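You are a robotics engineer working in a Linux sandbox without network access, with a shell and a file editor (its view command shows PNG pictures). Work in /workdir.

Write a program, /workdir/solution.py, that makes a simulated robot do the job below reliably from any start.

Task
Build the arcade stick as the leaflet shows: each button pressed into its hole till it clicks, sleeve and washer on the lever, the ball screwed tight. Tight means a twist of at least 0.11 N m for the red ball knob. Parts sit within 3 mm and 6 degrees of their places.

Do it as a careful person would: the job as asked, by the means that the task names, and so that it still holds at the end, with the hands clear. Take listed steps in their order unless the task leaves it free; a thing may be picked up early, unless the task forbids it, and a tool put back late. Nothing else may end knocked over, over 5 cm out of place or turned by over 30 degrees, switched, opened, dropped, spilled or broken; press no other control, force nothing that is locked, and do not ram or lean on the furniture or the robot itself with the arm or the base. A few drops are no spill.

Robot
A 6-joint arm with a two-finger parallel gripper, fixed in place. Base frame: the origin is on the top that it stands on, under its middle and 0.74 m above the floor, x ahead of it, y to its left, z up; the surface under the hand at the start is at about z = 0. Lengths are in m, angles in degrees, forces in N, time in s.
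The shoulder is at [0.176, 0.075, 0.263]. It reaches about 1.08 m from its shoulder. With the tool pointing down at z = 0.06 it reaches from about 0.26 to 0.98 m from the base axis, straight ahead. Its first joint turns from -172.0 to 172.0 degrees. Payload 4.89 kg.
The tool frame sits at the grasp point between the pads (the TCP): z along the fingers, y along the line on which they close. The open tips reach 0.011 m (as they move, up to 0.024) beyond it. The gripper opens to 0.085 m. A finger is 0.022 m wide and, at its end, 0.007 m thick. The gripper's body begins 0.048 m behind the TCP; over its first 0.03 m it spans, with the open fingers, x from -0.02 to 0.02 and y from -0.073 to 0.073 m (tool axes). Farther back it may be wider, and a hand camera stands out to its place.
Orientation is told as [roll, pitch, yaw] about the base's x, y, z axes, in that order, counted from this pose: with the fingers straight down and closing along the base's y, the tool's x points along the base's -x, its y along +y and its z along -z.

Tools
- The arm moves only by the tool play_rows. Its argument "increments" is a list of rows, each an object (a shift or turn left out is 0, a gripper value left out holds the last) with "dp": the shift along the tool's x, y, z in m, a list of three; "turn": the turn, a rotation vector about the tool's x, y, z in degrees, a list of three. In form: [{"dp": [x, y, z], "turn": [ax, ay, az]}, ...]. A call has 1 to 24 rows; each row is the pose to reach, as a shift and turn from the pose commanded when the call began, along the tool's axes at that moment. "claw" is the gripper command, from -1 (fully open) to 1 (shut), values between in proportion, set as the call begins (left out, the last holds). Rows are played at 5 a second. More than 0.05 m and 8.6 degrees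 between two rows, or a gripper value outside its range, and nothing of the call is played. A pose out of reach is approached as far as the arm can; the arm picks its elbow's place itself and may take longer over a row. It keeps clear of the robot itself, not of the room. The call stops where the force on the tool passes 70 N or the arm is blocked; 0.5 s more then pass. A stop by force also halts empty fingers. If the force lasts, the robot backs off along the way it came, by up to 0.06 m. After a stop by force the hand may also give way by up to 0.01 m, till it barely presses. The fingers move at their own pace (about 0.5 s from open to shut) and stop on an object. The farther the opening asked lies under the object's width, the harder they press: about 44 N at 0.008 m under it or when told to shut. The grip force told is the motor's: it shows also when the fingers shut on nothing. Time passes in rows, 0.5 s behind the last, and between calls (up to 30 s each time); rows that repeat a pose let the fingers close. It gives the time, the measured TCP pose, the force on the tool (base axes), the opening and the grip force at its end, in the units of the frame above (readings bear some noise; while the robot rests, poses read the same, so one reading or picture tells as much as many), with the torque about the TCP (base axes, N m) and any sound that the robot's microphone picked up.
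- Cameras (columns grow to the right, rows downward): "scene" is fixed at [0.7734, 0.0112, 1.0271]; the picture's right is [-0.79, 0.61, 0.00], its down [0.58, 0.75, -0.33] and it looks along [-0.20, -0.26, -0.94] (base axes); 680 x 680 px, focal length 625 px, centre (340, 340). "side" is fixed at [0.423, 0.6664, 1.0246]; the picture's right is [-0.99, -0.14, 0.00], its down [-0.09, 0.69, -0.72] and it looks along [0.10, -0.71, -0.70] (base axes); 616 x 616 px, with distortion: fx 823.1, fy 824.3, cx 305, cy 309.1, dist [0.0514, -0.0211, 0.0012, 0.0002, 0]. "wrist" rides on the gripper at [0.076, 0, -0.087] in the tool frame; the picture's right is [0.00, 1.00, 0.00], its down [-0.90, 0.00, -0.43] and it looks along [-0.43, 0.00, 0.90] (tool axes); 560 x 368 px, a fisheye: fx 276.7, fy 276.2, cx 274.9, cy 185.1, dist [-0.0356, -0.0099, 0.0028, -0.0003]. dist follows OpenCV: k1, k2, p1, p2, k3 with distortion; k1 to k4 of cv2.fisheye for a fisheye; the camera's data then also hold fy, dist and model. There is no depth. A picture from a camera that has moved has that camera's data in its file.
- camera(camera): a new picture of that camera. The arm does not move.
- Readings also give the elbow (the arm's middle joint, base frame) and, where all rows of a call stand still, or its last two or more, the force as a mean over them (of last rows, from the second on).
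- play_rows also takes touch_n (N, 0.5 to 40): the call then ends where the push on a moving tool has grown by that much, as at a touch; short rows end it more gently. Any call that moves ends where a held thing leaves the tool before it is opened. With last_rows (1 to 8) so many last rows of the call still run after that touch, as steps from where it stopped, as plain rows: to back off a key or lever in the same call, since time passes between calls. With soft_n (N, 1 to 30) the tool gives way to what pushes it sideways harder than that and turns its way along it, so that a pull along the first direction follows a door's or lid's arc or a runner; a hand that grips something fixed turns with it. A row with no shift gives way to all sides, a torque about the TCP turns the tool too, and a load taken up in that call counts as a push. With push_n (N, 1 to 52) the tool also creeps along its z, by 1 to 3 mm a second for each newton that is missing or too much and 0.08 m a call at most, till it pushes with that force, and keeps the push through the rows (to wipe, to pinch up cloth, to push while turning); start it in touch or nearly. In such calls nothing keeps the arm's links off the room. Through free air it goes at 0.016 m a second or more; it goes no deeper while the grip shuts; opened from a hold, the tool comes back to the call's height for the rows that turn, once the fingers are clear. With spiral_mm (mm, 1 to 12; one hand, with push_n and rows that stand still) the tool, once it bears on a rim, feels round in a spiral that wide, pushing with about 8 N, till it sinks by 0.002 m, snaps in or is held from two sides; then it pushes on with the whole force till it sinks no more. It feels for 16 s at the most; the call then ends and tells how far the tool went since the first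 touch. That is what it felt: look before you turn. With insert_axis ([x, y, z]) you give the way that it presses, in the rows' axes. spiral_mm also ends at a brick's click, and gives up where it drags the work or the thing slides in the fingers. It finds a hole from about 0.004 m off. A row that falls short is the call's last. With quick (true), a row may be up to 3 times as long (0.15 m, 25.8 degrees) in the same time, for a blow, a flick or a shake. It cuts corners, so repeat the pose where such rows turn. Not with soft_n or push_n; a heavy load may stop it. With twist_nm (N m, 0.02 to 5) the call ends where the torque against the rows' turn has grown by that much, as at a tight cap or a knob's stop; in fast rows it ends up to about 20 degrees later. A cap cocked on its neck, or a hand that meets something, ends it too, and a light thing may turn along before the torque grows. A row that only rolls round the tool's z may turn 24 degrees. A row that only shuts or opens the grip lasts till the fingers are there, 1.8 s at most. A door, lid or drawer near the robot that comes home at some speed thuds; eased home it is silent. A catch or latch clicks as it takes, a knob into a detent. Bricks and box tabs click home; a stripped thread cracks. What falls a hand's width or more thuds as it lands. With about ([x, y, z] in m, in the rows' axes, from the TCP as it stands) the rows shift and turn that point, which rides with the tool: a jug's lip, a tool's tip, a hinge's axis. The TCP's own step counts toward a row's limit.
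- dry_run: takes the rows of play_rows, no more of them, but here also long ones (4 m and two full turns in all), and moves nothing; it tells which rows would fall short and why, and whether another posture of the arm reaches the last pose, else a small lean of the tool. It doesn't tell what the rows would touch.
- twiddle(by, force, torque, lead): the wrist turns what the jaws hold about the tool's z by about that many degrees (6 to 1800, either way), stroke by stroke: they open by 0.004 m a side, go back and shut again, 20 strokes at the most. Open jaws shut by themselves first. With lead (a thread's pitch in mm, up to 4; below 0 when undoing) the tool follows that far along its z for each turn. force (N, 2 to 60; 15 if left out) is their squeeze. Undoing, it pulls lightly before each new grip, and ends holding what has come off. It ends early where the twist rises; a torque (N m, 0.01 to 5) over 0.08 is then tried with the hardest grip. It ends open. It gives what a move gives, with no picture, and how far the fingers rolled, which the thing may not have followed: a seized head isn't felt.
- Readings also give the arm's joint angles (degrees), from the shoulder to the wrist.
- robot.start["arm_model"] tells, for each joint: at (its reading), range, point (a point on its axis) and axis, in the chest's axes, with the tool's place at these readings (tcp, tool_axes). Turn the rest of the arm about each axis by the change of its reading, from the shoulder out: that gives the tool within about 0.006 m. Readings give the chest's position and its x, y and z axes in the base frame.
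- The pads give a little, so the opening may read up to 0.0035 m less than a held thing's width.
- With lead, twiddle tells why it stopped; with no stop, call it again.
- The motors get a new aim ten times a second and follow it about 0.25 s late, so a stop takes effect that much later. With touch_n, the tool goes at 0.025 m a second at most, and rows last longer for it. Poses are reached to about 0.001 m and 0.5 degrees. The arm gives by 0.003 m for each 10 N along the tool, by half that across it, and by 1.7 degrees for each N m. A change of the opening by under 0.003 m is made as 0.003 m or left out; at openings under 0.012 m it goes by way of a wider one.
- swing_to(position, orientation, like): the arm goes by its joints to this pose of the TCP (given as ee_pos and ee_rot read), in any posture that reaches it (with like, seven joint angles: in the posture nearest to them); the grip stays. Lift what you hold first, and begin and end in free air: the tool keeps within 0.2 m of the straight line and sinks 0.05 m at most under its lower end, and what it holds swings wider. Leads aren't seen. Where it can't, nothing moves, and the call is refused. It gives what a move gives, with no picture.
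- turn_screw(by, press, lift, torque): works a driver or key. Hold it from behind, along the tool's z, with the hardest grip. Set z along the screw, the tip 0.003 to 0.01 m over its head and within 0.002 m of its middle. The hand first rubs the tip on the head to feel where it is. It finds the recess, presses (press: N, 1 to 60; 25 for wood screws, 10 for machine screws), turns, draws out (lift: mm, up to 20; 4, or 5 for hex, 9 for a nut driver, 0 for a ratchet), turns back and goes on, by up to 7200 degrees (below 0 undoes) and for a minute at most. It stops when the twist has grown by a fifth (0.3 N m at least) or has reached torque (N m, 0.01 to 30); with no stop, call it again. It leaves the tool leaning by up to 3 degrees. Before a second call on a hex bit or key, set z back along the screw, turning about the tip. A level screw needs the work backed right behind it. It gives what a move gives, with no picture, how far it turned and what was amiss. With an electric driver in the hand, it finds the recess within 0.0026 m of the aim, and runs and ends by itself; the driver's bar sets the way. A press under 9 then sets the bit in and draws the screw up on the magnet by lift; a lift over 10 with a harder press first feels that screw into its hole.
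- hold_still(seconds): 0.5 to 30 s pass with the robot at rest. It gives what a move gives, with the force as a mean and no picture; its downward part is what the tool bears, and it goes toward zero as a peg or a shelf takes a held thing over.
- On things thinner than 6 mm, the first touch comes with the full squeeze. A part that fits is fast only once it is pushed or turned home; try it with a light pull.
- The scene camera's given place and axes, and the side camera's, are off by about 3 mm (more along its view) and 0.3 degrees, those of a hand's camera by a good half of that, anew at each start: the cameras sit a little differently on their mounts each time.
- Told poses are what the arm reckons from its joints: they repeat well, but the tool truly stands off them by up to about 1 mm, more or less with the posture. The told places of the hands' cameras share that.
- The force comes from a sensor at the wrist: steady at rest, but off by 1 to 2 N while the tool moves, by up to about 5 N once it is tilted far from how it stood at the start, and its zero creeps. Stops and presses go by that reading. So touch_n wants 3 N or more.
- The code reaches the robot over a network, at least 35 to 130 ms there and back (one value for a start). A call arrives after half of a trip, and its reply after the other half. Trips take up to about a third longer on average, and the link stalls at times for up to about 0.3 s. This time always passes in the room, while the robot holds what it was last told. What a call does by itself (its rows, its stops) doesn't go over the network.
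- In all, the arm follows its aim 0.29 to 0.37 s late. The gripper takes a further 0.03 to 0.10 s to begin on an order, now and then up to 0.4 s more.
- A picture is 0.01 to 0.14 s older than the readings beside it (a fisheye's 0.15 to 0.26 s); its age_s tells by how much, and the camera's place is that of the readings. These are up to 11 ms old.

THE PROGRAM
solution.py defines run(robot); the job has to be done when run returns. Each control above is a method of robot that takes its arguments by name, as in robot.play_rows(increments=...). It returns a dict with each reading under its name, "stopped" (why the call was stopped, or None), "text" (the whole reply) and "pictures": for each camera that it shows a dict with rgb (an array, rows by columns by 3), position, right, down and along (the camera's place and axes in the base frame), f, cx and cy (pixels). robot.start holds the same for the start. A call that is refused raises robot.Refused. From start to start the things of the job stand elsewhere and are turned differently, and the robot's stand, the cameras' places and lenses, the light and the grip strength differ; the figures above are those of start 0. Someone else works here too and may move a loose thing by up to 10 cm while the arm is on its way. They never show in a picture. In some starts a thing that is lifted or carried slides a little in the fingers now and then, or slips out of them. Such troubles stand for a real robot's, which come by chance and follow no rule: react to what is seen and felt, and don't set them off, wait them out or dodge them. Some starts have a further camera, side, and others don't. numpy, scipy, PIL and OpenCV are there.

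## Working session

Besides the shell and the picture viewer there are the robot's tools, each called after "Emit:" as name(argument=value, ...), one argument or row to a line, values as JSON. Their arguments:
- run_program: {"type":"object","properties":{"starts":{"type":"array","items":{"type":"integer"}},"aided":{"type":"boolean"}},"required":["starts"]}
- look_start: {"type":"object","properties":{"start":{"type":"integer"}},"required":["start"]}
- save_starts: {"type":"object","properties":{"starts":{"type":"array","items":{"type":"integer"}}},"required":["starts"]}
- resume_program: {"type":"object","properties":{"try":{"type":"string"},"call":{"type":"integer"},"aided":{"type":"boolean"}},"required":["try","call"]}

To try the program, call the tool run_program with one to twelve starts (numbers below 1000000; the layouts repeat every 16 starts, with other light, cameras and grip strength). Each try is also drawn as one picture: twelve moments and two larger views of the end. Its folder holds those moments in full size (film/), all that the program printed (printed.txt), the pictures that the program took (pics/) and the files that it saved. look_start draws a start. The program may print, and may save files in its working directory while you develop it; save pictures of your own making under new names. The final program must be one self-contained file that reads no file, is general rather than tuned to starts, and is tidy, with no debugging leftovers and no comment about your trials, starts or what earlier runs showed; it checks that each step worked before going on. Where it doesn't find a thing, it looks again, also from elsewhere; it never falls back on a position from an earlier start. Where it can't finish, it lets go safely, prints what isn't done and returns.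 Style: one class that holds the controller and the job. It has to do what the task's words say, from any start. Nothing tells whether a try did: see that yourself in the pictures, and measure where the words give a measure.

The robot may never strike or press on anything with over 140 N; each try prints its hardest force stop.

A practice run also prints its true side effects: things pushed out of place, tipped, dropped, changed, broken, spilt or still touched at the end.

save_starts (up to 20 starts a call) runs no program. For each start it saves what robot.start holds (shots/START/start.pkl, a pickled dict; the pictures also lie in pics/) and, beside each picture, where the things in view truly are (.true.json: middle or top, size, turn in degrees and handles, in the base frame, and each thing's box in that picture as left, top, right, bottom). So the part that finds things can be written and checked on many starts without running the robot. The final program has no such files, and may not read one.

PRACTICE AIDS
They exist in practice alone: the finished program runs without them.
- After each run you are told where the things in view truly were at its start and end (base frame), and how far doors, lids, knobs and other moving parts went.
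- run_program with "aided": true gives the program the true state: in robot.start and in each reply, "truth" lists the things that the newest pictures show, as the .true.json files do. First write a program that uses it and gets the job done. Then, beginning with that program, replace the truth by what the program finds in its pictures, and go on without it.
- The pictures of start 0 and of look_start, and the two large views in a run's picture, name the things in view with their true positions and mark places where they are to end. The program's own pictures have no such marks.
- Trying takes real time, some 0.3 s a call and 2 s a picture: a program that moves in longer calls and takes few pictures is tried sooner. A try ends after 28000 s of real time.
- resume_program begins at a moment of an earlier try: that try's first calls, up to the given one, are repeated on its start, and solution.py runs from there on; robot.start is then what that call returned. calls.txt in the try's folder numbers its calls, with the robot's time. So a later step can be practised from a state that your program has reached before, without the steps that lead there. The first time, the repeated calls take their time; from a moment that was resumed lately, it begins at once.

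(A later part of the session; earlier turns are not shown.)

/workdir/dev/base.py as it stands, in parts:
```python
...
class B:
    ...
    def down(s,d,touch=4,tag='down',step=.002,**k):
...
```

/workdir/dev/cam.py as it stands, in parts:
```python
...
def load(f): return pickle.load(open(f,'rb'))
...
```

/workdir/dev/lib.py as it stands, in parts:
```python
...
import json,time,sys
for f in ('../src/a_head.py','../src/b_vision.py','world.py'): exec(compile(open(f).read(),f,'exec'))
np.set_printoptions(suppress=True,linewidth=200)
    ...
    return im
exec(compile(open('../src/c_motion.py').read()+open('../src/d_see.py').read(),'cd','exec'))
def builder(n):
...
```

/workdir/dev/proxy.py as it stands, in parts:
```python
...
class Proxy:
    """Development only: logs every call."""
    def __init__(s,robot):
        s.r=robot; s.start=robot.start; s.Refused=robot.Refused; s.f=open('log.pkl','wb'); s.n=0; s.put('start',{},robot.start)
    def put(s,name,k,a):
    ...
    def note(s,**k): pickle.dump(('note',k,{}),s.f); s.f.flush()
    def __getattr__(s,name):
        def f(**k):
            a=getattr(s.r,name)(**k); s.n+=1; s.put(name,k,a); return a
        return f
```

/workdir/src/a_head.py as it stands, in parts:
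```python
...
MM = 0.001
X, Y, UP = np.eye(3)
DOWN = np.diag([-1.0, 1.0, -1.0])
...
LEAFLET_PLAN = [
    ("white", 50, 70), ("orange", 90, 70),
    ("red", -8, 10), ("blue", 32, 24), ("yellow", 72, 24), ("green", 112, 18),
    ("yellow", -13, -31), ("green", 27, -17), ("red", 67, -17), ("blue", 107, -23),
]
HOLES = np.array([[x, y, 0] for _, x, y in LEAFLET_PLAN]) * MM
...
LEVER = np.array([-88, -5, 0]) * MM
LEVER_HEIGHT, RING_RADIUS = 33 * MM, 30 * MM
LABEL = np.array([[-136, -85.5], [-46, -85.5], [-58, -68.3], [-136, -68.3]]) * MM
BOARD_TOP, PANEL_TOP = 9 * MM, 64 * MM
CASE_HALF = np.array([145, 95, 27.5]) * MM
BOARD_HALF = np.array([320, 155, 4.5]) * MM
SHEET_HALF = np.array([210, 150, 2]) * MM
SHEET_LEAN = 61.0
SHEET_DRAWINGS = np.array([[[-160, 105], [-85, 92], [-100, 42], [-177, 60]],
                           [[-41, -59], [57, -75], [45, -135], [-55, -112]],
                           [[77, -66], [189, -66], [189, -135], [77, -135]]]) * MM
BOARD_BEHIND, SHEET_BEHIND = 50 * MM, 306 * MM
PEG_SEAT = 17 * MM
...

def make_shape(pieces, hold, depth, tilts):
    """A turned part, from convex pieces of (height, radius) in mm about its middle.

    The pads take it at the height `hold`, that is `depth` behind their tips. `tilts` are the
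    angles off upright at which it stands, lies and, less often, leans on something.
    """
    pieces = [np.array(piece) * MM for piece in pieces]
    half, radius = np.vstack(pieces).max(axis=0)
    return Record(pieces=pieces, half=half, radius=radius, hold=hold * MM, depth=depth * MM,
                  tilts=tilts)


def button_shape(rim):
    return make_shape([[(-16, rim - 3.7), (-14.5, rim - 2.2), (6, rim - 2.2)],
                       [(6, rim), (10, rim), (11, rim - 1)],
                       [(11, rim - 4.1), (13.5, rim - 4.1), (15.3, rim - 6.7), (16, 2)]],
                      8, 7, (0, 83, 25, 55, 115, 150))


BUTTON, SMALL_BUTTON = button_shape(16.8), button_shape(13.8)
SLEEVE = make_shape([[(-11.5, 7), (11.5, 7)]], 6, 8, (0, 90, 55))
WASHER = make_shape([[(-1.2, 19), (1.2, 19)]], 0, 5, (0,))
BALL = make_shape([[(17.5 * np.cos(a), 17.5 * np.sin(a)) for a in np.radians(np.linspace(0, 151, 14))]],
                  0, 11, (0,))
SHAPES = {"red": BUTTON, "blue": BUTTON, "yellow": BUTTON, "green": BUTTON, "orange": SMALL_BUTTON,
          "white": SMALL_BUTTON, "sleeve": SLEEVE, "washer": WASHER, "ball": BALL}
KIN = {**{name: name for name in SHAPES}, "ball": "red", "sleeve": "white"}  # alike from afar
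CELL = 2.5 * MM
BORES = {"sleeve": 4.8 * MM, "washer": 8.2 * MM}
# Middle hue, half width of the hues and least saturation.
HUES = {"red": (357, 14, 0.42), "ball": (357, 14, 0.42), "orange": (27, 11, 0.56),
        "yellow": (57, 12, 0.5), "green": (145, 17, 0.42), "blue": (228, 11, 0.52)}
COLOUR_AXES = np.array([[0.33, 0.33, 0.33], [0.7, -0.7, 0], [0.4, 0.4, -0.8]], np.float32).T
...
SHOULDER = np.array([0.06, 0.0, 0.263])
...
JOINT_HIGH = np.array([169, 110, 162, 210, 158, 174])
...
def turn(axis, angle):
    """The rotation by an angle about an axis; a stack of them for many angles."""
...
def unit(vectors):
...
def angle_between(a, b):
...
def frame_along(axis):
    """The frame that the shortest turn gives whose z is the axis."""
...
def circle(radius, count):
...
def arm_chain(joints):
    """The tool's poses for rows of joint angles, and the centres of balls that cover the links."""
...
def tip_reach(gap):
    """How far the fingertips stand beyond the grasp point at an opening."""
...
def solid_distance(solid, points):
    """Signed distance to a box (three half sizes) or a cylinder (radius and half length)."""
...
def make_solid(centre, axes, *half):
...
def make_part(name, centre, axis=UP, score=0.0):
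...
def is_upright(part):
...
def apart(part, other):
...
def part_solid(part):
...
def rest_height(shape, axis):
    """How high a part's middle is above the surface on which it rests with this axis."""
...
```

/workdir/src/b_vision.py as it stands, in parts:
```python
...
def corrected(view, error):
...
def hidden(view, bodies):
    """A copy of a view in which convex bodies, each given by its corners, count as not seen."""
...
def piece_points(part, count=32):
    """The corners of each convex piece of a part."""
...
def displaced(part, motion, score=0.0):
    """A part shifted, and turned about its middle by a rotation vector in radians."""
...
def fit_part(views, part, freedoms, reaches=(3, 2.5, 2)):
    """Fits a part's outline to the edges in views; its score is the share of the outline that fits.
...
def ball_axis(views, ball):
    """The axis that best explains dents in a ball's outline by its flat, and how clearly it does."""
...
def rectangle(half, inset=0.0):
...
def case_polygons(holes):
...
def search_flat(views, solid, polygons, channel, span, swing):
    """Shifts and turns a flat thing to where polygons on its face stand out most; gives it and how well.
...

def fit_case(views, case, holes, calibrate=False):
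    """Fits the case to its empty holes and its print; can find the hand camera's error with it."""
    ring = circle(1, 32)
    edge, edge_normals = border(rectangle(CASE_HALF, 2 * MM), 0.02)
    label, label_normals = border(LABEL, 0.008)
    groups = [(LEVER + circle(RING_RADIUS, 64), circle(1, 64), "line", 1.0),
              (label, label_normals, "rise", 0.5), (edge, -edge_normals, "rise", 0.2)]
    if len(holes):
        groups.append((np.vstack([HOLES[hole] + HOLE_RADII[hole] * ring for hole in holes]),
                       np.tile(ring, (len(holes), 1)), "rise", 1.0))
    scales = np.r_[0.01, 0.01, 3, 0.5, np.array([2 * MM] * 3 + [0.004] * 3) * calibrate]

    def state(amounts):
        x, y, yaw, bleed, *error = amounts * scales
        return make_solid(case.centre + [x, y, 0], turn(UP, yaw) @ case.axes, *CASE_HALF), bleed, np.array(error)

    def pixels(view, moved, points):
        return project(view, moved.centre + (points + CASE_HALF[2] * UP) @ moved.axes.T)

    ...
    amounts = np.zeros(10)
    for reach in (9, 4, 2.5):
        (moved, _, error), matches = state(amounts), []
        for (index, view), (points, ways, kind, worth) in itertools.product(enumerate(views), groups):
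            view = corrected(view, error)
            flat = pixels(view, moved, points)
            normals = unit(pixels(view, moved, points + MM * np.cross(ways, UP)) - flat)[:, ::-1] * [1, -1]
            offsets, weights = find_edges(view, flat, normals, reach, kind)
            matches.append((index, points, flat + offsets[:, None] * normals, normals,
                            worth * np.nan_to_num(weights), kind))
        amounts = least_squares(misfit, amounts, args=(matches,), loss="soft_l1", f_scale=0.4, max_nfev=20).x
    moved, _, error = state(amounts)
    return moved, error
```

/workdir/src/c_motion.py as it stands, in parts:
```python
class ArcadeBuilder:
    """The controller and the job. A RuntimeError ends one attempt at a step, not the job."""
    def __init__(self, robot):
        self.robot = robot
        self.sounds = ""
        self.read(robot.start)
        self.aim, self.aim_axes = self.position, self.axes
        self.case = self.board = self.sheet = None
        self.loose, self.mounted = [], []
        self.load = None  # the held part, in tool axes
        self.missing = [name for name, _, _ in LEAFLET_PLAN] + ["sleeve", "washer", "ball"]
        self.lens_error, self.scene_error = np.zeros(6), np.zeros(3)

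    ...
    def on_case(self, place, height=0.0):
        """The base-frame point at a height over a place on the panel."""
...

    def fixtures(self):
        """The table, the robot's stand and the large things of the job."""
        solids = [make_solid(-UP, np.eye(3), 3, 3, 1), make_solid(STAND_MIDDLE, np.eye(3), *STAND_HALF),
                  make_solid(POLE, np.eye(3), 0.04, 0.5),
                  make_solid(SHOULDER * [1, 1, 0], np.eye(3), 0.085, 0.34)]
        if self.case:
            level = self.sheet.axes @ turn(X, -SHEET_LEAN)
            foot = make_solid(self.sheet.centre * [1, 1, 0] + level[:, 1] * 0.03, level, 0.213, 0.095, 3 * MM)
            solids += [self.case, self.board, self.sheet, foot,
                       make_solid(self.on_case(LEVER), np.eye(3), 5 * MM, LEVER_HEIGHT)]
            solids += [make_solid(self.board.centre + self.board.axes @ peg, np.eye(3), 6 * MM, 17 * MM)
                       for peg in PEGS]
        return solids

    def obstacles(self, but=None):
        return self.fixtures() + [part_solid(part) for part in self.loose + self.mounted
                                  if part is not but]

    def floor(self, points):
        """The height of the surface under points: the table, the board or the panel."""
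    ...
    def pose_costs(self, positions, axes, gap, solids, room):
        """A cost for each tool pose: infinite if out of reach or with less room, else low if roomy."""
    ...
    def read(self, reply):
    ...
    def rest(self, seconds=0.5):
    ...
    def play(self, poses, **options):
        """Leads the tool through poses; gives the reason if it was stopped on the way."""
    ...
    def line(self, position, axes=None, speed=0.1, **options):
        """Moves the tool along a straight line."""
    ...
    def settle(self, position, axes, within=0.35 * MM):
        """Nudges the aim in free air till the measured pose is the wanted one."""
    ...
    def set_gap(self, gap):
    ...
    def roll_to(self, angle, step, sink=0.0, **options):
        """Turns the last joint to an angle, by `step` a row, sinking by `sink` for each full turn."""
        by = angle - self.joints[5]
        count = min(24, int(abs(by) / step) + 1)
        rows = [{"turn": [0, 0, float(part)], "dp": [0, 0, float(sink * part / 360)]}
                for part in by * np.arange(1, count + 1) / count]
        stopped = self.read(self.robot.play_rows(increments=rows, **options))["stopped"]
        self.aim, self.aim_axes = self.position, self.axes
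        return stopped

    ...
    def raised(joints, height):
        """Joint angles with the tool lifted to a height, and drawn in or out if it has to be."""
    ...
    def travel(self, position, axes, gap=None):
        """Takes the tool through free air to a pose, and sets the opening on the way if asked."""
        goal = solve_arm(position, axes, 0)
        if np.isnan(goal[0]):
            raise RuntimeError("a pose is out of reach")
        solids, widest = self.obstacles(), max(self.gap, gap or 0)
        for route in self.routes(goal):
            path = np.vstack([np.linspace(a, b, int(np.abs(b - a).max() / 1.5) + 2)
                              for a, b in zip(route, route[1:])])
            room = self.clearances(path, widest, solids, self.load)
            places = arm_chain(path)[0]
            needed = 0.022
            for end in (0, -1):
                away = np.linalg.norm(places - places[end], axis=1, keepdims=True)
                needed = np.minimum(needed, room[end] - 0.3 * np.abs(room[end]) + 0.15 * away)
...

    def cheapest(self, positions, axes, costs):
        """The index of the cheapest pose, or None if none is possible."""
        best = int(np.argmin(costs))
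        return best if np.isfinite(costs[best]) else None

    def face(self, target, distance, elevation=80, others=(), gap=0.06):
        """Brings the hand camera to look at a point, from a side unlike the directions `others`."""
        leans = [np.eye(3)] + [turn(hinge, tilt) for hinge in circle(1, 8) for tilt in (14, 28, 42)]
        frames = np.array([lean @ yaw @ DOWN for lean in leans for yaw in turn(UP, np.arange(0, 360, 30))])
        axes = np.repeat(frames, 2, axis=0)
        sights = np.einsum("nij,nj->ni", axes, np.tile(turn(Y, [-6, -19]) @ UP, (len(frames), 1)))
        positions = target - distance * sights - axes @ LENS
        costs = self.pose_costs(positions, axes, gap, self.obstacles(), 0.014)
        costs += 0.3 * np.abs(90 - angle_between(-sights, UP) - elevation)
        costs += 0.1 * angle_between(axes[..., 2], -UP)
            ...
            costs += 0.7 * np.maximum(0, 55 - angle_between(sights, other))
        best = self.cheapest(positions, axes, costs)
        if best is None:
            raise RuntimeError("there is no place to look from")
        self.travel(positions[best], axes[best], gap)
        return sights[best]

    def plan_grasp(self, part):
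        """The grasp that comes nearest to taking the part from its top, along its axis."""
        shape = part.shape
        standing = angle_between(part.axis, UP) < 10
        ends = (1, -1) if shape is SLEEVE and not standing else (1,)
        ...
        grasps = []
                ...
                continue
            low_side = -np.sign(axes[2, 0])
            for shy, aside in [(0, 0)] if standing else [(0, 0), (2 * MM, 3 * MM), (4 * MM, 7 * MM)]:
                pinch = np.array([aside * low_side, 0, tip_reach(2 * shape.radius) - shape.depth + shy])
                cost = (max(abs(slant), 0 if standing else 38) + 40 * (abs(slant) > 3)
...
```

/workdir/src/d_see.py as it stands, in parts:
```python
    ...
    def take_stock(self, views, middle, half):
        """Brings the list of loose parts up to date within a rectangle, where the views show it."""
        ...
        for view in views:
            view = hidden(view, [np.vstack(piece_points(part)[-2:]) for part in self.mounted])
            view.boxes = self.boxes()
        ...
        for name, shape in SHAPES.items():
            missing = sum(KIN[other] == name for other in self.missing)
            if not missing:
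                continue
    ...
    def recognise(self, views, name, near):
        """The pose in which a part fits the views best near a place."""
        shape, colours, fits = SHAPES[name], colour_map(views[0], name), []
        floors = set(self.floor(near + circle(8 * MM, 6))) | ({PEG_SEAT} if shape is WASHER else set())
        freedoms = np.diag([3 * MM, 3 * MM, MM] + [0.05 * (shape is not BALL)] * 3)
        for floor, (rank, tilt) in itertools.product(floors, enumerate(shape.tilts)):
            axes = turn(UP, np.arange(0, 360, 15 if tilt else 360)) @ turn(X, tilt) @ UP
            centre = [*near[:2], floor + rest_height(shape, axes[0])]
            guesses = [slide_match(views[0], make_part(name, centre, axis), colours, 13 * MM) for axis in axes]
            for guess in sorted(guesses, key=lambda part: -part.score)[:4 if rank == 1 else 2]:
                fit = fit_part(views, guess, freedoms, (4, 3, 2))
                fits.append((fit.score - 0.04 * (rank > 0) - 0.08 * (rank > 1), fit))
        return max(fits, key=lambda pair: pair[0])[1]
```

```bash
cd /workdir && python3 - <<'E'
a=open('src/a_head.py').read()
a=a.replace('''def make_shape(pieces, hold, depth, tilts):''','''def make_shape(pieces, hold, depth, tilts, entry, seat):''')
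a=a.replace('''leans on something.
''','''leans on something. Its
    middle is `entry` over the panel where it begins to fit, and `seat` once it is home.
''')
a=a.replace("tilts=tilts)","tilts=tilts, entry=entry * MM, seat=seat * MM)")
a=a.replace("115, 150))","115, 150), 16, -6)").replace("(0, 90, 55))","(0, 90, 55), 44.5, 11.5)").replace("0, 5, (0,))","0, 5, (0,), 24.2, 1.2)").replace("0, 11, (0,))","0, 11, (0,), 48.3, 39.3)")
a=a.replace('''LEVER_HEIGHT, RING''','''STEPS = [(name, hole) for (name, _, _), hole in zip(LEAFLET_PLAN, HOLES)]
STEPS += [(name, LEVER) for name in ("sleeve", "washer", "ball")]
THREAD_PITCH, THREAD_TURNS = 1 * MM, 6
TIGHT = 0.2  # N m, well over the 0.11 that the task asks for
HARDEST_PRESS = 56  # N
LEVER_HEIGHT, RING''')
open('src/a_head.py','w').write(a)

b=open('src/b_vision.py').read()
b=b.replace('''def fit_case(views, case, holes, calibrate=False):
    """Fits the case to its empty holes and its print; can find the hand camera's error with it."""''','''def fit_case(views, case, holes, focus=None):
    """Fits the case to its empty holes and its print, above all near a place in focus.

    With no focus, it also finds the hand camera's error.
    """''')
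b=b.replace("* calibrate]","* (focus is None)]")
b=b.replace('''            matches.append((index''','''            if focus is not None:
                weights /= np.hypot(1, np.linalg.norm(points - focus, axis=1) / 0.05)
            matches.append((index''')
open('src/b_vision.py','w').write(b)

c=open('src/c_motion.py').read()
c=c.replace('''        self.loose, self.mounted = [], []
''','''        self.done = 0  # steps of the leaflet
        self.loose = []
''')
c=c.replace('''        self.missing = [name for name, _, _ in LEAFLET_PLAN] + ["sleeve", "washer", "ball"]
''','')
c=c.replace('''    def fixtures(self):''','''    def mounted(self):
        return [make_part(name, self.on_case(place, SHAPES[name].seat)) for name, place in STEPS[:self.done]]

    def missing(self, like):
        """The names of the parts not yet mounted that look like a given one."""
        return [name for name, _ in STEPS[self.done:] if KIN[name] == KIN[like]]

    def held(self):
        return make_part(self.load.name, self.position + self.axes @ self.load.centre, self.axes @ self.load.axis)

    def hold(self, part):
        self.load = make_part(part.name, (part.centre - self.position) @ self.axes, part.axis @ self.axes)

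    def fixtures(self):''')
c=c.replace('''        return self.fixtures() + [part_solid(part) for part in self.loose + self.mounted
                                  if part is not but]
''','''        solids = self.fixtures() + [part_solid(part) for part in self.loose if part is not but]
        for part in self.mounted():
            solids += [make_solid(part.centre, np.eye(3), *np.abs(piece).max(axis=0)[::-1])
                       for piece in part.shape.pieces[-2:]]
        return solids
''')
c=c.replace('''        solids, widest = self.obstacles(), max(self.gap, gap or 0)
''','''        unseen_parts = make_solid(-UP, np.eye(3), 3, 3, 1 + BOARD_TOP + 2 * BUTTON.half)
        solids, widest = self.obstacles() + [unseen_parts], max(self.gap, gap or 0)
''')
i=c.index('    def cheapest'); j=c.index('    def face')
c=c[:i]+c[j:]
c=c.replace('''        best = self.cheapest(positions, axes, costs)
        if best is None:
            raise RuntimeError("there is no place to look from")
''','''        best = cheapest(costs, "there is no place to look from")
''')
c=c.replace('''        best = self.cheapest(positions, axes, costs)
        if best is None:
            raise RuntimeError(f"the {part.name} part cannot be grasped where it is")
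        return Record(position=positions[best], axes=axes[best], gap=gap, end=ends[best])
''','''        best = cheapest(costs, "it cannot be grasped where it is")
        return Record(position=positions[best], axes=axes[best], gap=gap, end=ends[best])

    def plan_release(self, choices, gap):
        """The best tool pose for the load, out of choices of (its centre, its tilt, a cost)."""
        level = frame_along(DOWN @ self.load.axis)
        hinge = unit(np.cross(UP, level[:, 2]))
        poses = [(centre - axes @ self.load.centre, axes, cost + 0.2 * angle_between(axes[:, 2], -UP))
                 for centre, tilt, cost in choices
                 for axes in turn(UP, np.arange(0, 360, 15)) @ self.case.axes @ turn(hinge, tilt) @ level.T @ DOWN
                 if angle_between(axes[:, 2], -UP) < 62]
        if not poses:
            raise RuntimeError("it is held the wrong way")
        positions, axes, costs = map(np.array, zip(*poses))
        for back, opening in ((0, self.gap), (0, gap), (0.036, gap)):
            left = np.isfinite(costs)
            costs[left] += 0.5 * self.pose_costs(positions[left] - back * axes[left, :, 2], axes[left],
                                                 opening, self.obstacles(), 1.2 * MM)
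        best = cheapest(costs, "there is no room for the hand")
        return positions[best], axes[best]
''')
c=c.replace("standing = angle_between(part.axis, UP) < 10","standing = is_upright(part)")
c=c.replace('''            for shy, aside in [(0, 0)] if standing else [(0, 0), (2 * MM, 3 * MM), (4 * MM, 7 * MM)]:
                pinch = np.array([aside * low_side, 0,''','''            for shy, aside in np.array([(0, 0), (2, 3), (4, 7), (5.5, 0)]) * MM:
                pinch = np.array([aside * low_side, 0,''')
c=c.replace("low_side = -np.sign(axes[2, 0])","low_side = -np.sign(axes[2, 0].round(3))")
open('src/c_motion.py','w').write(c)
open('src/a_head.py','a').write('''
def cheapest(costs, trouble):
    if not np.isfinite(np.min(costs)):
        raise RuntimeError(trouble)
    return int(np.argmin(costs))


''')
d=open('src/d_see.py').read()
d=d.replace("for part in self.mounted])","for part in self.mounted()])").replace("missing = sum(KIN[other] == name for other in self.missing)\n            if not missing:","missing = len(self.missing(name))\n            if not missing or KIN[name] != name:")
d=d.replace('''        floors = set(self.floor(near + circle(8 * MM, 6))) | ({PEG_SEAT} if shape is WASHER else set())
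''','''        floors = set(self.floor(near + circle(8 * MM, 6)))
        if shape is WASHER:
            floors.add(PEG_SEAT)
        elif PANEL_TOP in floors and shape.seat < 0:
            floors.add(PANEL_TOP + shape.seat - shape.half + MM)
''')
d=d.replace('''                fits.append((fit.score''','''                if not tilt and shape is not BALL and abs(fit.centre[2] - centre[2]) < 2.5 * MM and is_upright(fit):
                    fit = make_part(name, [*fit.centre[:2], centre[2]], UP, fit.score)
                fits.append((fit.score''')
d+='''
    def find_surroundings(self, views):
        """Finds the board and the leaflet near the case; gives how clearly the leaflet showed."""
        middle, axes = self.case.centre * [1, 1, 0], self.case.axes
        board = make_solid(middle + axes @ [0, BOARD_BEHIND, BOARD_HALF[2]], axes, *BOARD_HALF)
        sheet = make_solid(middle + axes @ [0, SHEET_BEHIND, 0.132], axes @ turn(X, SHEET_LEAN), *SHEET_HALF)
        self.board, _ = search_flat(views, board, [rectangle(BOARD_HALF, 3 * MM)], greenness, 0.12, 17)
        self.sheet, score = search_flat(views, sheet, SHEET_DRAWINGS, paleness, 0.12, 17)
        if score < 0.45:
            self.sheet = sheet
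        return score

    def find_work(self):
        """Finds the case and what is round it, and calibrates both cameras on the case."""
        polygons = case_polygons(range(len(HOLES)))
        for swing in (0, 35, -70, 105):
            if swing:
                (position,), (axes,), _ = arm_chain(self.raised(self.joints, 0.42)[None])
                self.line(position, axes)
                self.travel(SHOULDER + turn(UP, swing) @ (position - SHOULDER), turn(UP, swing) @ axes)
            scene = self.view("scene")
            sight = scene.axes[:, 2]
            middle = scene.origin + sight * (PANEL_TOP - CASE_HALF[2] - scene.origin[2]) / sight[2]
            rough, score = search_flat([scene], make_solid(middle, np.eye(3), *CASE_HALF), polygons,
                                       paleness, 0.3, 180)
            self.case = rough
            if score + 0.3 * self.find_surroundings([scene]) > 0.92:
                break
            self.case = None
        else:
            raise RuntimeError("the case is not in sight")
        views, sights = [], []
        for _ in range(3):
            sights.append(self.face(self.on_case(0 * X), 0.22, 62, sights))
            views.append(self.view())
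        case, score = search_flat(views, rough, polygons, paleness, 0.12, 33)
        if score < 0.6:
            raise RuntimeError("the case is not where it seemed to be")
        self.case, error = fit_case(views, case, range(len(HOLES)))
        self.lens_error += error
        if apart(self.case, rough) < 0.025:
            self.scene_error += self.case.centre - rough.centre
            scene.origin += self.case.centre - rough.centre
        self.survey(SURVEYS[0], [scene] + [corrected(view, error) for view in views])

    def survey(self, places, views=()):
        """Looks over the table with the fixed camera, and with the hand's from above some places."""
        views = list(views) or [self.view("scene")]
        for x, y in places:
            try:
                self.face(self.board.centre + self.board.axes @ [x, y, 0.01], 0.3, 85)
                views.append(self.view())
            except RuntimeError as trouble:
                print(f"One look is left out: {trouble}.")
        if places:
            views.append(self.view("scene"))
            self.find_surroundings(views)
        self.take_stock(views, self.board.centre - 0.05 * self.board.axes[:, 1], (0.62, 0.4))

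    def track_case(self, view, place):
        """Measures the case anew in a view of a place on it; gives how far that place has moved."""
        holes, before = range(self.done, len(HOLES)), self.on_case(place)
        parts = [np.vstack(piece_points(part)[-2:]) for part in self.mounted()]
        view = hidden(view, parts + (piece_points(self.held()) if self.load else []))
        case, score = search_flat([view], self.case, case_polygons(holes), paleness, 0, 0)
        if score < 0.4:
            case, score = search_flat([view, self.view("scene")], self.case, case_polygons(holes),
                                      paleness, 0.12, 41)
        if score < 0.4:
            raise RuntimeError("the case is not in sight")
        self.case, _ = fit_case([view], self.case if apart(case, self.case) < 3 * MM else case, holes, place)
        return np.linalg.norm(self.on_case(place) - before)

    def track_load(self, view):
        """Measures how the load sits between the fingers; gives how far it has slid."""
        part, (x, y, z) = self.held(), self.axes.T
        if abs(self.gap - 2 * part.shape.radius) > 4 * MM:
            raise RuntimeError("it has slipped out of the fingers")
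        swing = np.r_[np.cross(y, -part.shape.hold * part.axis), y]
        motions = np.array([np.r_[x, 0 * x], np.r_[y, 0 * y], np.r_[z, 0 * z], swing])
        fit = fit_part([view], part, motions[:2] * MM)
        starts = [(0, 0, 0, 0)]
        if fit.score < 0.7:
            starts = itertools.product((-4 * MM, 0, 4 * MM), (0,), (0, 4 * MM), (-0.25, 0, 0.25))
        slid = max((fit_part([view], displaced(part, start @ motions), motions * [[3 * MM], [MM], [3 * MM], [0.1]],
                             (5, 4, 3, 2)) for start in starts), key=lambda other: other.score)
        if slid.score > fit.score + 0.1:
            fit = slid
        if fit.score < 0.3:
            raise RuntimeError("it does not sit well in the fingers")
        self.hold(fit)
        return np.linalg.norm(fit.centre - part.centre)

    def inspect(self, guess):
        """Looks closely at a sighting from two sides; gives the part that is there, if any."""
        sights = [self.face(guess.centre, 0.19)]
        views = [self.view()]
        self.loose = [part for part in self.loose if part is not guess]
        self.take_stock(views, guess.centre, (0.12, 0.12))
        near = [part for part in self.loose if part.name == KIN[guess.name] and apart(part, guess) < 0.024]
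        if not near and guess.name in HUES:
            return None
        guess = min(near or [guess], key=lambda part: apart(part, guess))
        sights.append(self.face(guess.centre, 0.17, 52, sights))
        views.append(self.view())
        self.loose = [part for part in self.loose if part is not guess]
        part = max((self.recognise(views, name, guess.centre) for name in set(self.missing(guess.name))),
                   key=lambda fit: fit.score)
        if part.score < 0.45:
            return None
        part.sights, part.views = sights, views
        self.loose.append(part)
        return part

    def find_flat(self, ball):
        """Looks round the ball for its flat, where the thread is; says whether it is sure."""
        for _ in range(5):
            ball.sights.append(self.face(ball.centre, 0.15, 45, ball.sights))
            ball.views.append(self.view())
            fit = fit_part(ball.views, ball, np.eye(6)[:3] * 2 * MM)
            if fit.score < 0.55:
                raise RuntimeError("it has moved")
            ball.centre = fit.centre
            axis, clearness = ball_axis(ball.views, ball)
            low = ball.centre[2] - self.floor(ball.centre) < BALL.radius - 1.2 * MM
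            if len(ball.views) >= 4 and (clearness > 10 or clearness < 3 and low):
                break
        ball.axis = axis if clearness > 5 else UP
        return clearness > 5 or low

    def locate(self, name):
        """Finds a loose part; looks again, and from elsewhere, if it is not where it was seen."""
        for places in (None, [], *SURVEYS):
            if places is not None:
                self.survey(places)
            tried = []
            for _ in range(5):
                guesses = [part for part in self.loose if KIN[part.name] == KIN[name]
                           and all(apart(part, other) > 0.015 for other in tried)]
                if not guesses:
                    break
                tried.append(max(guesses, key=lambda part: part.score - 0.5 * apart(part, self.board)
                                 - (part.name not in (name, KIN[name]))))
                try:
                    part = self.inspect(tried[-1])
                except RuntimeError as trouble:
                    print(f"One look is left out: {trouble}.")
                    continue
                if part and part.name == name:
                    return part
        raise RuntimeError("it is nowhere in sight")

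    def sight_in_place(self, name, place, heights):
        """Looks for a part at its place, near some heights over its seat; gives the height or None."""
        seat, sights, views = self.on_case(place, SHAPES[name].seat), [], []
        for _ in range(2):
            sights.append(self.face(seat + 0.01 * UP, 0.17, 52, sights))
            views.append(self.view())
        self.track_case(views[-1], place)
        seat = self.on_case(place, SHAPES[name].seat)
        fit = max((fit_part(views, make_part(name, seat + height * UP), np.eye(6)[:3] * 2 * MM, (4, 3, 2))
                   for height in heights), key=lambda part: part.score)
        offset = fit.centre - seat
        return offset[2] if fit.score > 0.4 and np.linalg.norm(offset[:2]) < 3 * MM else None
'''
open('src/d_see.py','w').write(d)
a=open('src/a_head.py').read()
a=a.replace("CELL = 2.5 * MM\n",'''CELL = 2.5 * MM
SURVEYS = [[(-0.25, 0.07), (-0.25, -0.2), (0.25, -0.2), (0.25, 0.07), (0, 0.1)],
           [(-0.33, 0.22), (-0.46, -0.05), (-0.3, -0.34), (0, -0.28), (0.3, -0.34), (0.46, -0.05),
            (0.33, 0.22), (0.12, 0.06), (-0.12, 0.06)]]
''')
open('src/a_head.py','w').write(a)
E
cat > src/e_job.py <<'E'

    # ------------------------------------------------------------ handling the parts

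    def pick(self, part):
        """Takes a located part and lifts it clear."""
        grasp = self.plan_grasp(part)
        back = -grasp.axes[:, 2]
        self.travel(grasp.position + 0.036 * back, grasp.axes, grasp.gap)
        seen = fit_part([self.view()], part, np.eye(6)[:2] * 2 * MM, (4, 3, 2))
        if seen.score < 0.35:
            raise RuntimeError("it has moved")
        position = grasp.position + seen.centre - part.centre
        self.line(position + 0.022 * back, speed=0.05)
        self.settle(position + 0.022 * back, grasp.axes, 0.6 * MM)
        self.line(self.aim - 0.022 * back, speed=0.02, touch_n=6)
        if (self.position - position) @ back > 3 * MM:
            raise RuntimeError("the fingers met something")
        self.set_gap(2 * part.shape.radius - 6 * MM)
        if abs(self.gap - 2 * part.shape.radius) > 2.5 * MM:
            self.set_gap(grasp.gap)
            raise RuntimeError("the fingers did not get it")
        seen.centre -= grasp.axes[:, 1] * ((seen.centre - self.position) @ grasp.axes[:, 1])
        self.hold(make_part(part.name, seen.centre, grasp.end * part.axis))
        self.loose = [other for other in self.loose if other is not part]
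        lifted = [self.aim + share * 0.015 * UP for share in (0.2, 0.5, 1)]
        lifted += [lifted[-1] + share * 0.026 * back for share in (0.5, 1, 1)]
        stopped = self.play([(point, self.aim_axes) for point in lifted])
        if stopped:
            raise RuntimeError(stopped)
        self.track_load(self.view())

    def let_go(self, gap):
        self.set_gap(gap)
        self.load = None
        self.line(self.aim - 0.03 * self.aim_axes[:, 2], speed=0.06)

    def free_spots(self):
        """Roomy places on the board where the hand can point straight down, with a cost each."""
        grid = np.array(list(itertools.product(np.linspace(-0.285, 0.285, 39), np.linspace(-0.12, 0.12, 17))))
        spots = self.board.centre + np.c_[grid, np.full(len(grid), BOARD_HALF[2])] @ self.board.axes.T
        solids = [solid for solid in self.obstacles()[1:] if solid is not self.board]
        room = np.min([solid_distance(solid, spots + 0.02 * UP) for solid in solids], axis=0)
        reach = np.linalg.norm((spots - SHOULDER)[:, :2], axis=1)
        costs = (1500 * np.maximum(0, 0.07 - room) + 600 * np.maximum(0, np.abs(reach - 0.58) - 0.16)
                 + 40 * np.linalg.norm(spots - self.position, axis=1))
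        chosen = []
        for index in np.argsort(costs):
            if room[index] > 0.03 and all(np.linalg.norm(spots[index] - spot) > 0.04 for spot, _ in chosen):
                chosen.append((spots[index], costs[index]))
        return chosen[:8]

    def set_down(self):
        """Puts the load on a free spot of the board, as upright as the grasp allows."""
        shape, gap = self.load.shape, self.gap + 10 * MM
        tilts = (0, 45, 85, 125) if shape is BALL else shape.tilts[:2]

        def plan(spots):
            return self.plan_release([(spot + rest_height(shape, turn(X, tilt) @ UP) * UP, tilt, cost + 4 * tilt)
                                      for spot, cost in spots for tilt in tilts], gap)

        for _ in range(3):
            position, axes = plan(self.free_spots())
            self.travel(position + 0.04 * UP, axes)
            view, spot = self.view(), np.r_[self.held().centre[:2], BOARD_TOP]
            self.track_load(view)
            self.take_stock([hidden(view, piece_points(self.held()))], spot, (0.07, 0.07))
            if all(apart(part, self.held()) > 0.045 for part in self.loose):
                break
        position, axes = plan([(spot, 0)])
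        self.travel(position + 0.025 * UP, axes)
        if not self.line(position + 4 * MM * UP, speed=0.025, touch_n=6):
            self.line(position - 0.5 * MM * UP, speed=0.006, touch_n=4)
        self.loose.append(self.held())
        self.loose[-1].score = 2.0
        self.let_go(gap)

    def fetch(self, name):
        """Ends with the part held from its top, setting it down for a better grasp as often as needed."""
        for handling in range(5):
            part = self.locate(name)
            sure = part.shape is not BALL or self.find_flat(part) or handling > 0
            self.pick(part)
            if sure and angle_between(self.load.axis, -UP) < 10 and is_upright(part):
                return
            self.set_down()
        raise RuntimeError("it will not stand upright")

    def insert(self, place):
        """Leads the load into its hole or onto the lever, as deep as it goes or the hand can follow."""
        shape, gap = self.load.shape, self.gap + 5 * MM
        deepest = shape.entry - 5 * MM if shape is BALL else shape.seat + 1.5 * MM
        heights = np.arange(deepest, shape.entry - 4.9 * MM, 1.5 * MM)

        def plan():
            position, axes = self.plan_release([(self.on_case(place, height), 0, 3000 * height)
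                                                for height in heights], gap)
            depth = PANEL_TOP + shape.entry - (position + axes @ self.load.centre)[2]
            return position + depth * UP, axes, depth

        for _ in range(6):
            entry, axes, depth = plan()
            self.travel(entry + 0.03 * UP, axes)
            view = self.view()
            self.track_load(view)
            self.track_case(view, place)
            entry, axes, depth = plan()
            if np.linalg.norm((entry - self.position)[:2]) > 6 * MM or angle_between(axes[:, 0], self.axes[:, 0]) > 20:
                continue
            self.line(entry + 5 * MM * UP, axes, speed=0.04)
            self.settle(entry + 5 * MM * UP, axes)
            start = self.aim - 5 * MM * UP
            if not self.line(start - 4 * MM * UP, speed=0.008, touch_n=4):
                self.line(start - depth * UP, speed=0.012, touch_n=5)
            if entry[2] - self.position[2] > 2 * MM:
                return
            self.line(entry + 0.012 * UP, speed=0.04)
        raise RuntimeError("it does not go in")

    # ------------------------------------------------------------ the job

    def straight(self):
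        """The tool's axes, turned so that it points straight down."""
        return frame_along(-self.axes[:, 2]).T @ self.axes

    def press_button(self, name, place):
        """Presses on the button in its hole with shut fingers, harder and harder till it clicks."""
        axes, top = self.straight(), self.on_case(place, SHAPES[name].seat + SHAPES[name].half + tip_reach(0))
        self.travel(top + 0.018 * UP, axes)
        self.set_gap(0)
        self.line(top + 4 * MM * UP, speed=0.025, touch_n=8)
        unloaded, self.sounds = self.force[2], ""
        for depth in np.arange(1, 24, 2.5) * MM:
            stopped = self.line(top - depth * UP, speed=0.008)
            if stopped or "snap" in self.sounds or self.force[2] - unloaded > HARDEST_PRESS - 6:
                break
        proud = self.position[2] - top[2]
        self.line(top + 0.02 * UP, speed=0.05)
        if "snap" not in self.sounds or proud > 2 * MM:
            raise RuntimeError("it did not click")

    def twist(self):
        self.rest()
        return self.moment[2]

    def screw_ball(self, height):
        """Screws the ball down, stroke by stroke, from a height over its seat till it is tight."""
        wide, narrow, last = 2 * BALL.radius + 11 * MM, 2 * BALL.radius - 7 * MM, JOINT_HIGH[5] - 12

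        def grip_point():
            return self.on_case(LEVER, BALL.seat + max(height, 0) + tip_reach(2 * BALL.radius) - BALL.depth)

        if self.load:
            pivot, sweep = self.held().centre, min(last - self.joints[5], 280)
            self.play([(pivot + turn(UP, -angle) @ (self.aim - pivot) - THREAD_PITCH * angle / 360 * UP,
                        turn(UP, -angle) @ self.aim_axes) for angle in np.arange(0, sweep, 8)])
            height -= THREAD_PITCH * sweep / 360
            self.load = None
        else:
            self.travel(grip_point() + 0.04 * UP, self.straight(), wide)
            self.line(grip_point(), speed=0.025, touch_n=6)
        for _ in range(THREAD_TURNS + 6):
            self.set_gap(wide)
            self.roll_to(-last, 22)
            self.settle(grip_point(), self.straight())
            unloaded = self.twist()
            self.set_gap(narrow)
            if abs(self.gap - 2 * BALL.radius) > 3 * MM:
                raise RuntimeError("it is not on the lever")
            stopped = None
            while not stopped and self.joints[5] < last - 5:
                before = self.joints[5]
                stopped = self.roll_to(last, 18 if height > 1.2 * THREAD_PITCH else 6, THREAD_PITCH, twist_nm=0.15)
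                height -= THREAD_PITCH * (self.joints[5] - before) / 360
            if stopped:
                self.set_gap(0)
                for _ in range(8):
                    if self.twist() - unloaded > TIGHT:
                        self.let_go(wide)
                        return
                    self.roll_to(min(self.joints[5] + 4, last + 8), 2)
        self.let_go(wide)
        raise RuntimeError("it does not get tight")

    def mount(self, name, place, again):
        """One attempt at one step. A later attempt first looks at how far the last one got."""
        shape = SHAPES[name]
        heights = np.arange(0, 6.1 * MM if shape is BALL else shape.entry - shape.seat - 5 * MM, 3 * MM)
        height = self.sight_in_place(name, place, heights) if again else None
        if height is None:
            self.fetch(name)
            self.insert(place)
            height = THREAD_TURNS * THREAD_PITCH
            if shape is not BALL:
                self.let_go(self.gap + 5 * MM)
        if shape is BALL:
            self.screw_ball(height)
        if shape.seat < 0:
            self.press_button(name, place)
            return
        height = self.sight_in_place(name, place, heights)
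        if height is None or height > 2 * MM:
            raise RuntimeError("it is not home")

    def recover(self):
        """Backs away after a failed attempt, and puts down what the hand still holds."""
        self.rest()
        self.aim, self.aim_axes = self.position, self.axes
        if self.position[2] < 0.16:
            self.line(self.aim - 0.03 * self.axes[:, 2] + 0.01 * UP, speed=0.04)
        if self.load and self.gap > 2 * self.load.shape.radius - 4 * MM:
            self.set_down()
        self.load = None

    def persist(self, task, action, attempts):
        """Tries an action till it works; says whether it did."""
        for attempt in range(attempts):
            try:
                if attempt:
                    self.recover()
                action(attempt > 0)
                return True
            except (RuntimeError, self.robot.Refused) as trouble:
                print(f"{task}: {trouble}.")
        return False

    def build(self):
        if self.persist("Finding the kit", lambda again: self.find_work(), 3):
            for name, place in STEPS:
                if not self.persist(f"Step {self.done + 1} ({name})", lambda again: self.mount(name, place, again), 7):
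                    break
                self.done += 1
        self.persist("Letting go", lambda again: self.recover(), 2)
        (position,), (axes,), _ = arm_chain(self.raised(self.joints, 0.25)[None])
        self.line(position, axes)
        left = [name for name, _ in STEPS[self.done:]]
        print("Not done: " + ", ".join(left) + "." if left else "The arcade stick is built.")


def run(robot):
    ArcadeBuilder(robot).build()
E
python3 - <<'E'
c=open('/workdir/src/c_motion.py').read()
c=c.replace('''        by = angle - self.joints[5]
        count = min(24, int(abs(by) / step) + 1)
''','''        by = np.clip(angle - self.joints[5], -23 * step, 23 * step)
        count = int(abs(by) / step) + 1
''').replace('"""Turns the last joint to an angle','"""Turns the last joint towards an angle')
open('/workdir/src/c_motion.py','w').write(c)
E
cat > dev/hooks.py <<'E'

# ---- development logging
import traceback
np.set_printoptions(suppress=True,linewidth=200,precision=4)
def _brief(x):
    if isinstance(x,Record) and hasattr(x,'shape'): return f"<{x.name} {(x.centre*1e3).round(1)} t{angle_between(x.axis,UP):.0f} s{x.score:.2f}>"
    if isinstance(x,Record): return '.'
    if isinstance(x,(float,np.floating)): return f'{x:.4f}'
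    if isinstance(x,(list,tuple)): return '['+','.join(_brief(y) for y in x[:14])+']'
    return str(x)[:60]
def _wrap(name,extra=None):
    f=getattr(ArcadeBuilder,name)
    def g(s,*a,**k):
        n=s.robot.n
        s.robot.note(enter=name,n=n,args=[_light(x) for x in a],state=_state(s))
        try: r=f(s,*a,**k)
        except Exception as e:
            print(f'  #{n}-{s.robot.n} {name}({",".join(map(_brief,a))}) !! {e}'); raise
        print(f'  #{n}-{s.robot.n} {name}({",".join(map(_brief,a[:1]))}) -> {_brief(r)} {extra(s) if extra else ""}')
        return r
    setattr(ArcadeBuilder,name,g)
def _light(x):
    if isinstance(x,Record): return None if hasattr(x,'rgb') else Record(**{k:v for k,v in vars(x).items() if k not in('views','shape')})
    if isinstance(x,list): return [_light(y) for y in x]
    return None if callable(x) else x
def _state(s): return {k:_light(v) for k,v in vars(s).items() if k!='robot'}
def _load(s): return f'load {(s.load.centre*1e3).round(1)} {np.degrees(np.arctan2(s.load.axis[0],-s.load.axis[2])):.0f} gap {s.gap}' if s.load else ''
for _n,_e in dict(find_work=lambda s:(s.lens_error*1e3).round(1),survey=lambda s:_brief(s.loose),inspect=None,find_flat=None,pick=_load,track_load=_load,track_case=None,set_down=None,
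    insert=lambda s:(_brief(s.held()) if s.load else '',s.force),press_button=None,screw_ball=None,sight_in_place=None,twist=None,recover=None,mount=lambda s:f'==== t={s.robot.t:.0f}').items():
    if hasattr(ArcadeBuilder,_n): _wrap(_n,_e)
def run(robot):
    p=Proxy(robot); s=ArcadeBuilder(p); t0=time.time(); out=[]
    if RESUME:
        def heavy(x):
            if isinstance(x,list): return [heavy(y) for y in x]
            if isinstance(x,Record) and hasattr(x,'name'): x.shape=SHAPES[x.name]
            return x
        st=pickle.loads(bytes.fromhex(RESUME))
        for k in st:
            if k not in('position','axes','joints','gap'): setattr(s,k,heavy(st[k]))
        ArcadeBuilder.find_work=lambda s:None
    try: s.build()
    except Exception: traceback.print_exc(file=__import__('sys').stdout)
    print('.'*700); print(f'done {s.done} calls {p.n} robot {p.t:.0f}s real {time.time()-t0:.0f}s cpu {time.process_time():.0f}s')
E
python3 - <<'E'
p=open('/workdir/dev/proxy.py').read()
p=p.replace("s.n=0; s.put","s.n=0; s.t=0; s.put").replace("s.n+=1; s.put","s.n+=1; s.t=a.get('time_s',s.t); s.put")
open('/workdir/dev/proxy.py','w').write(p)
e=open('/workdir/src/e_job.py').read()
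e=e.replace("for name, place in STEPS:\n","for name, place in STEPS[self.done:]:\n")
open('/workdir/src/e_job.py','w').write(e)
E
cat > mk.sh <<'E'
#!/bin/bash
# mk.sh: dev build ; mk.sh final ; mk.sh resume RUN CALL
cd /workdir; cat src/a_head.py src/b_vision.py src/c_motion.py src/d_see.py src/e_job.py > solution.py
if [ "$1" != final ]; then
  if [ "$1" = resume ]; then python3 - $2 $3 >> solution.py <<'P'
import sys,pickle
f=open(f'runs/{sys.argv[1]}/log.pkl','rb'); st=None
while True:
    try: n,k,a=pickle.load(f)
    except EOFError: break
    if n=='note' and k['n']<=int(sys.argv[2]): st=k['state']
print(f'RESUME="{pickle.dumps(st).hex()}"')
P
  else echo 'RESUME=None' >> solution.py; fi
  cat dev/proxy.py dev/hooks.py >> solution.py
fi
python3 -c "import solution" && wc -l solution.py
E
chmod +x mk.sh; tail -c 200 src/b_vision.py | cat -A | tail -4; ./mk.sh
```

```text
    moved, _, error = state(amounts)$
    return moved, error$
$
$
1392 solution.py
```

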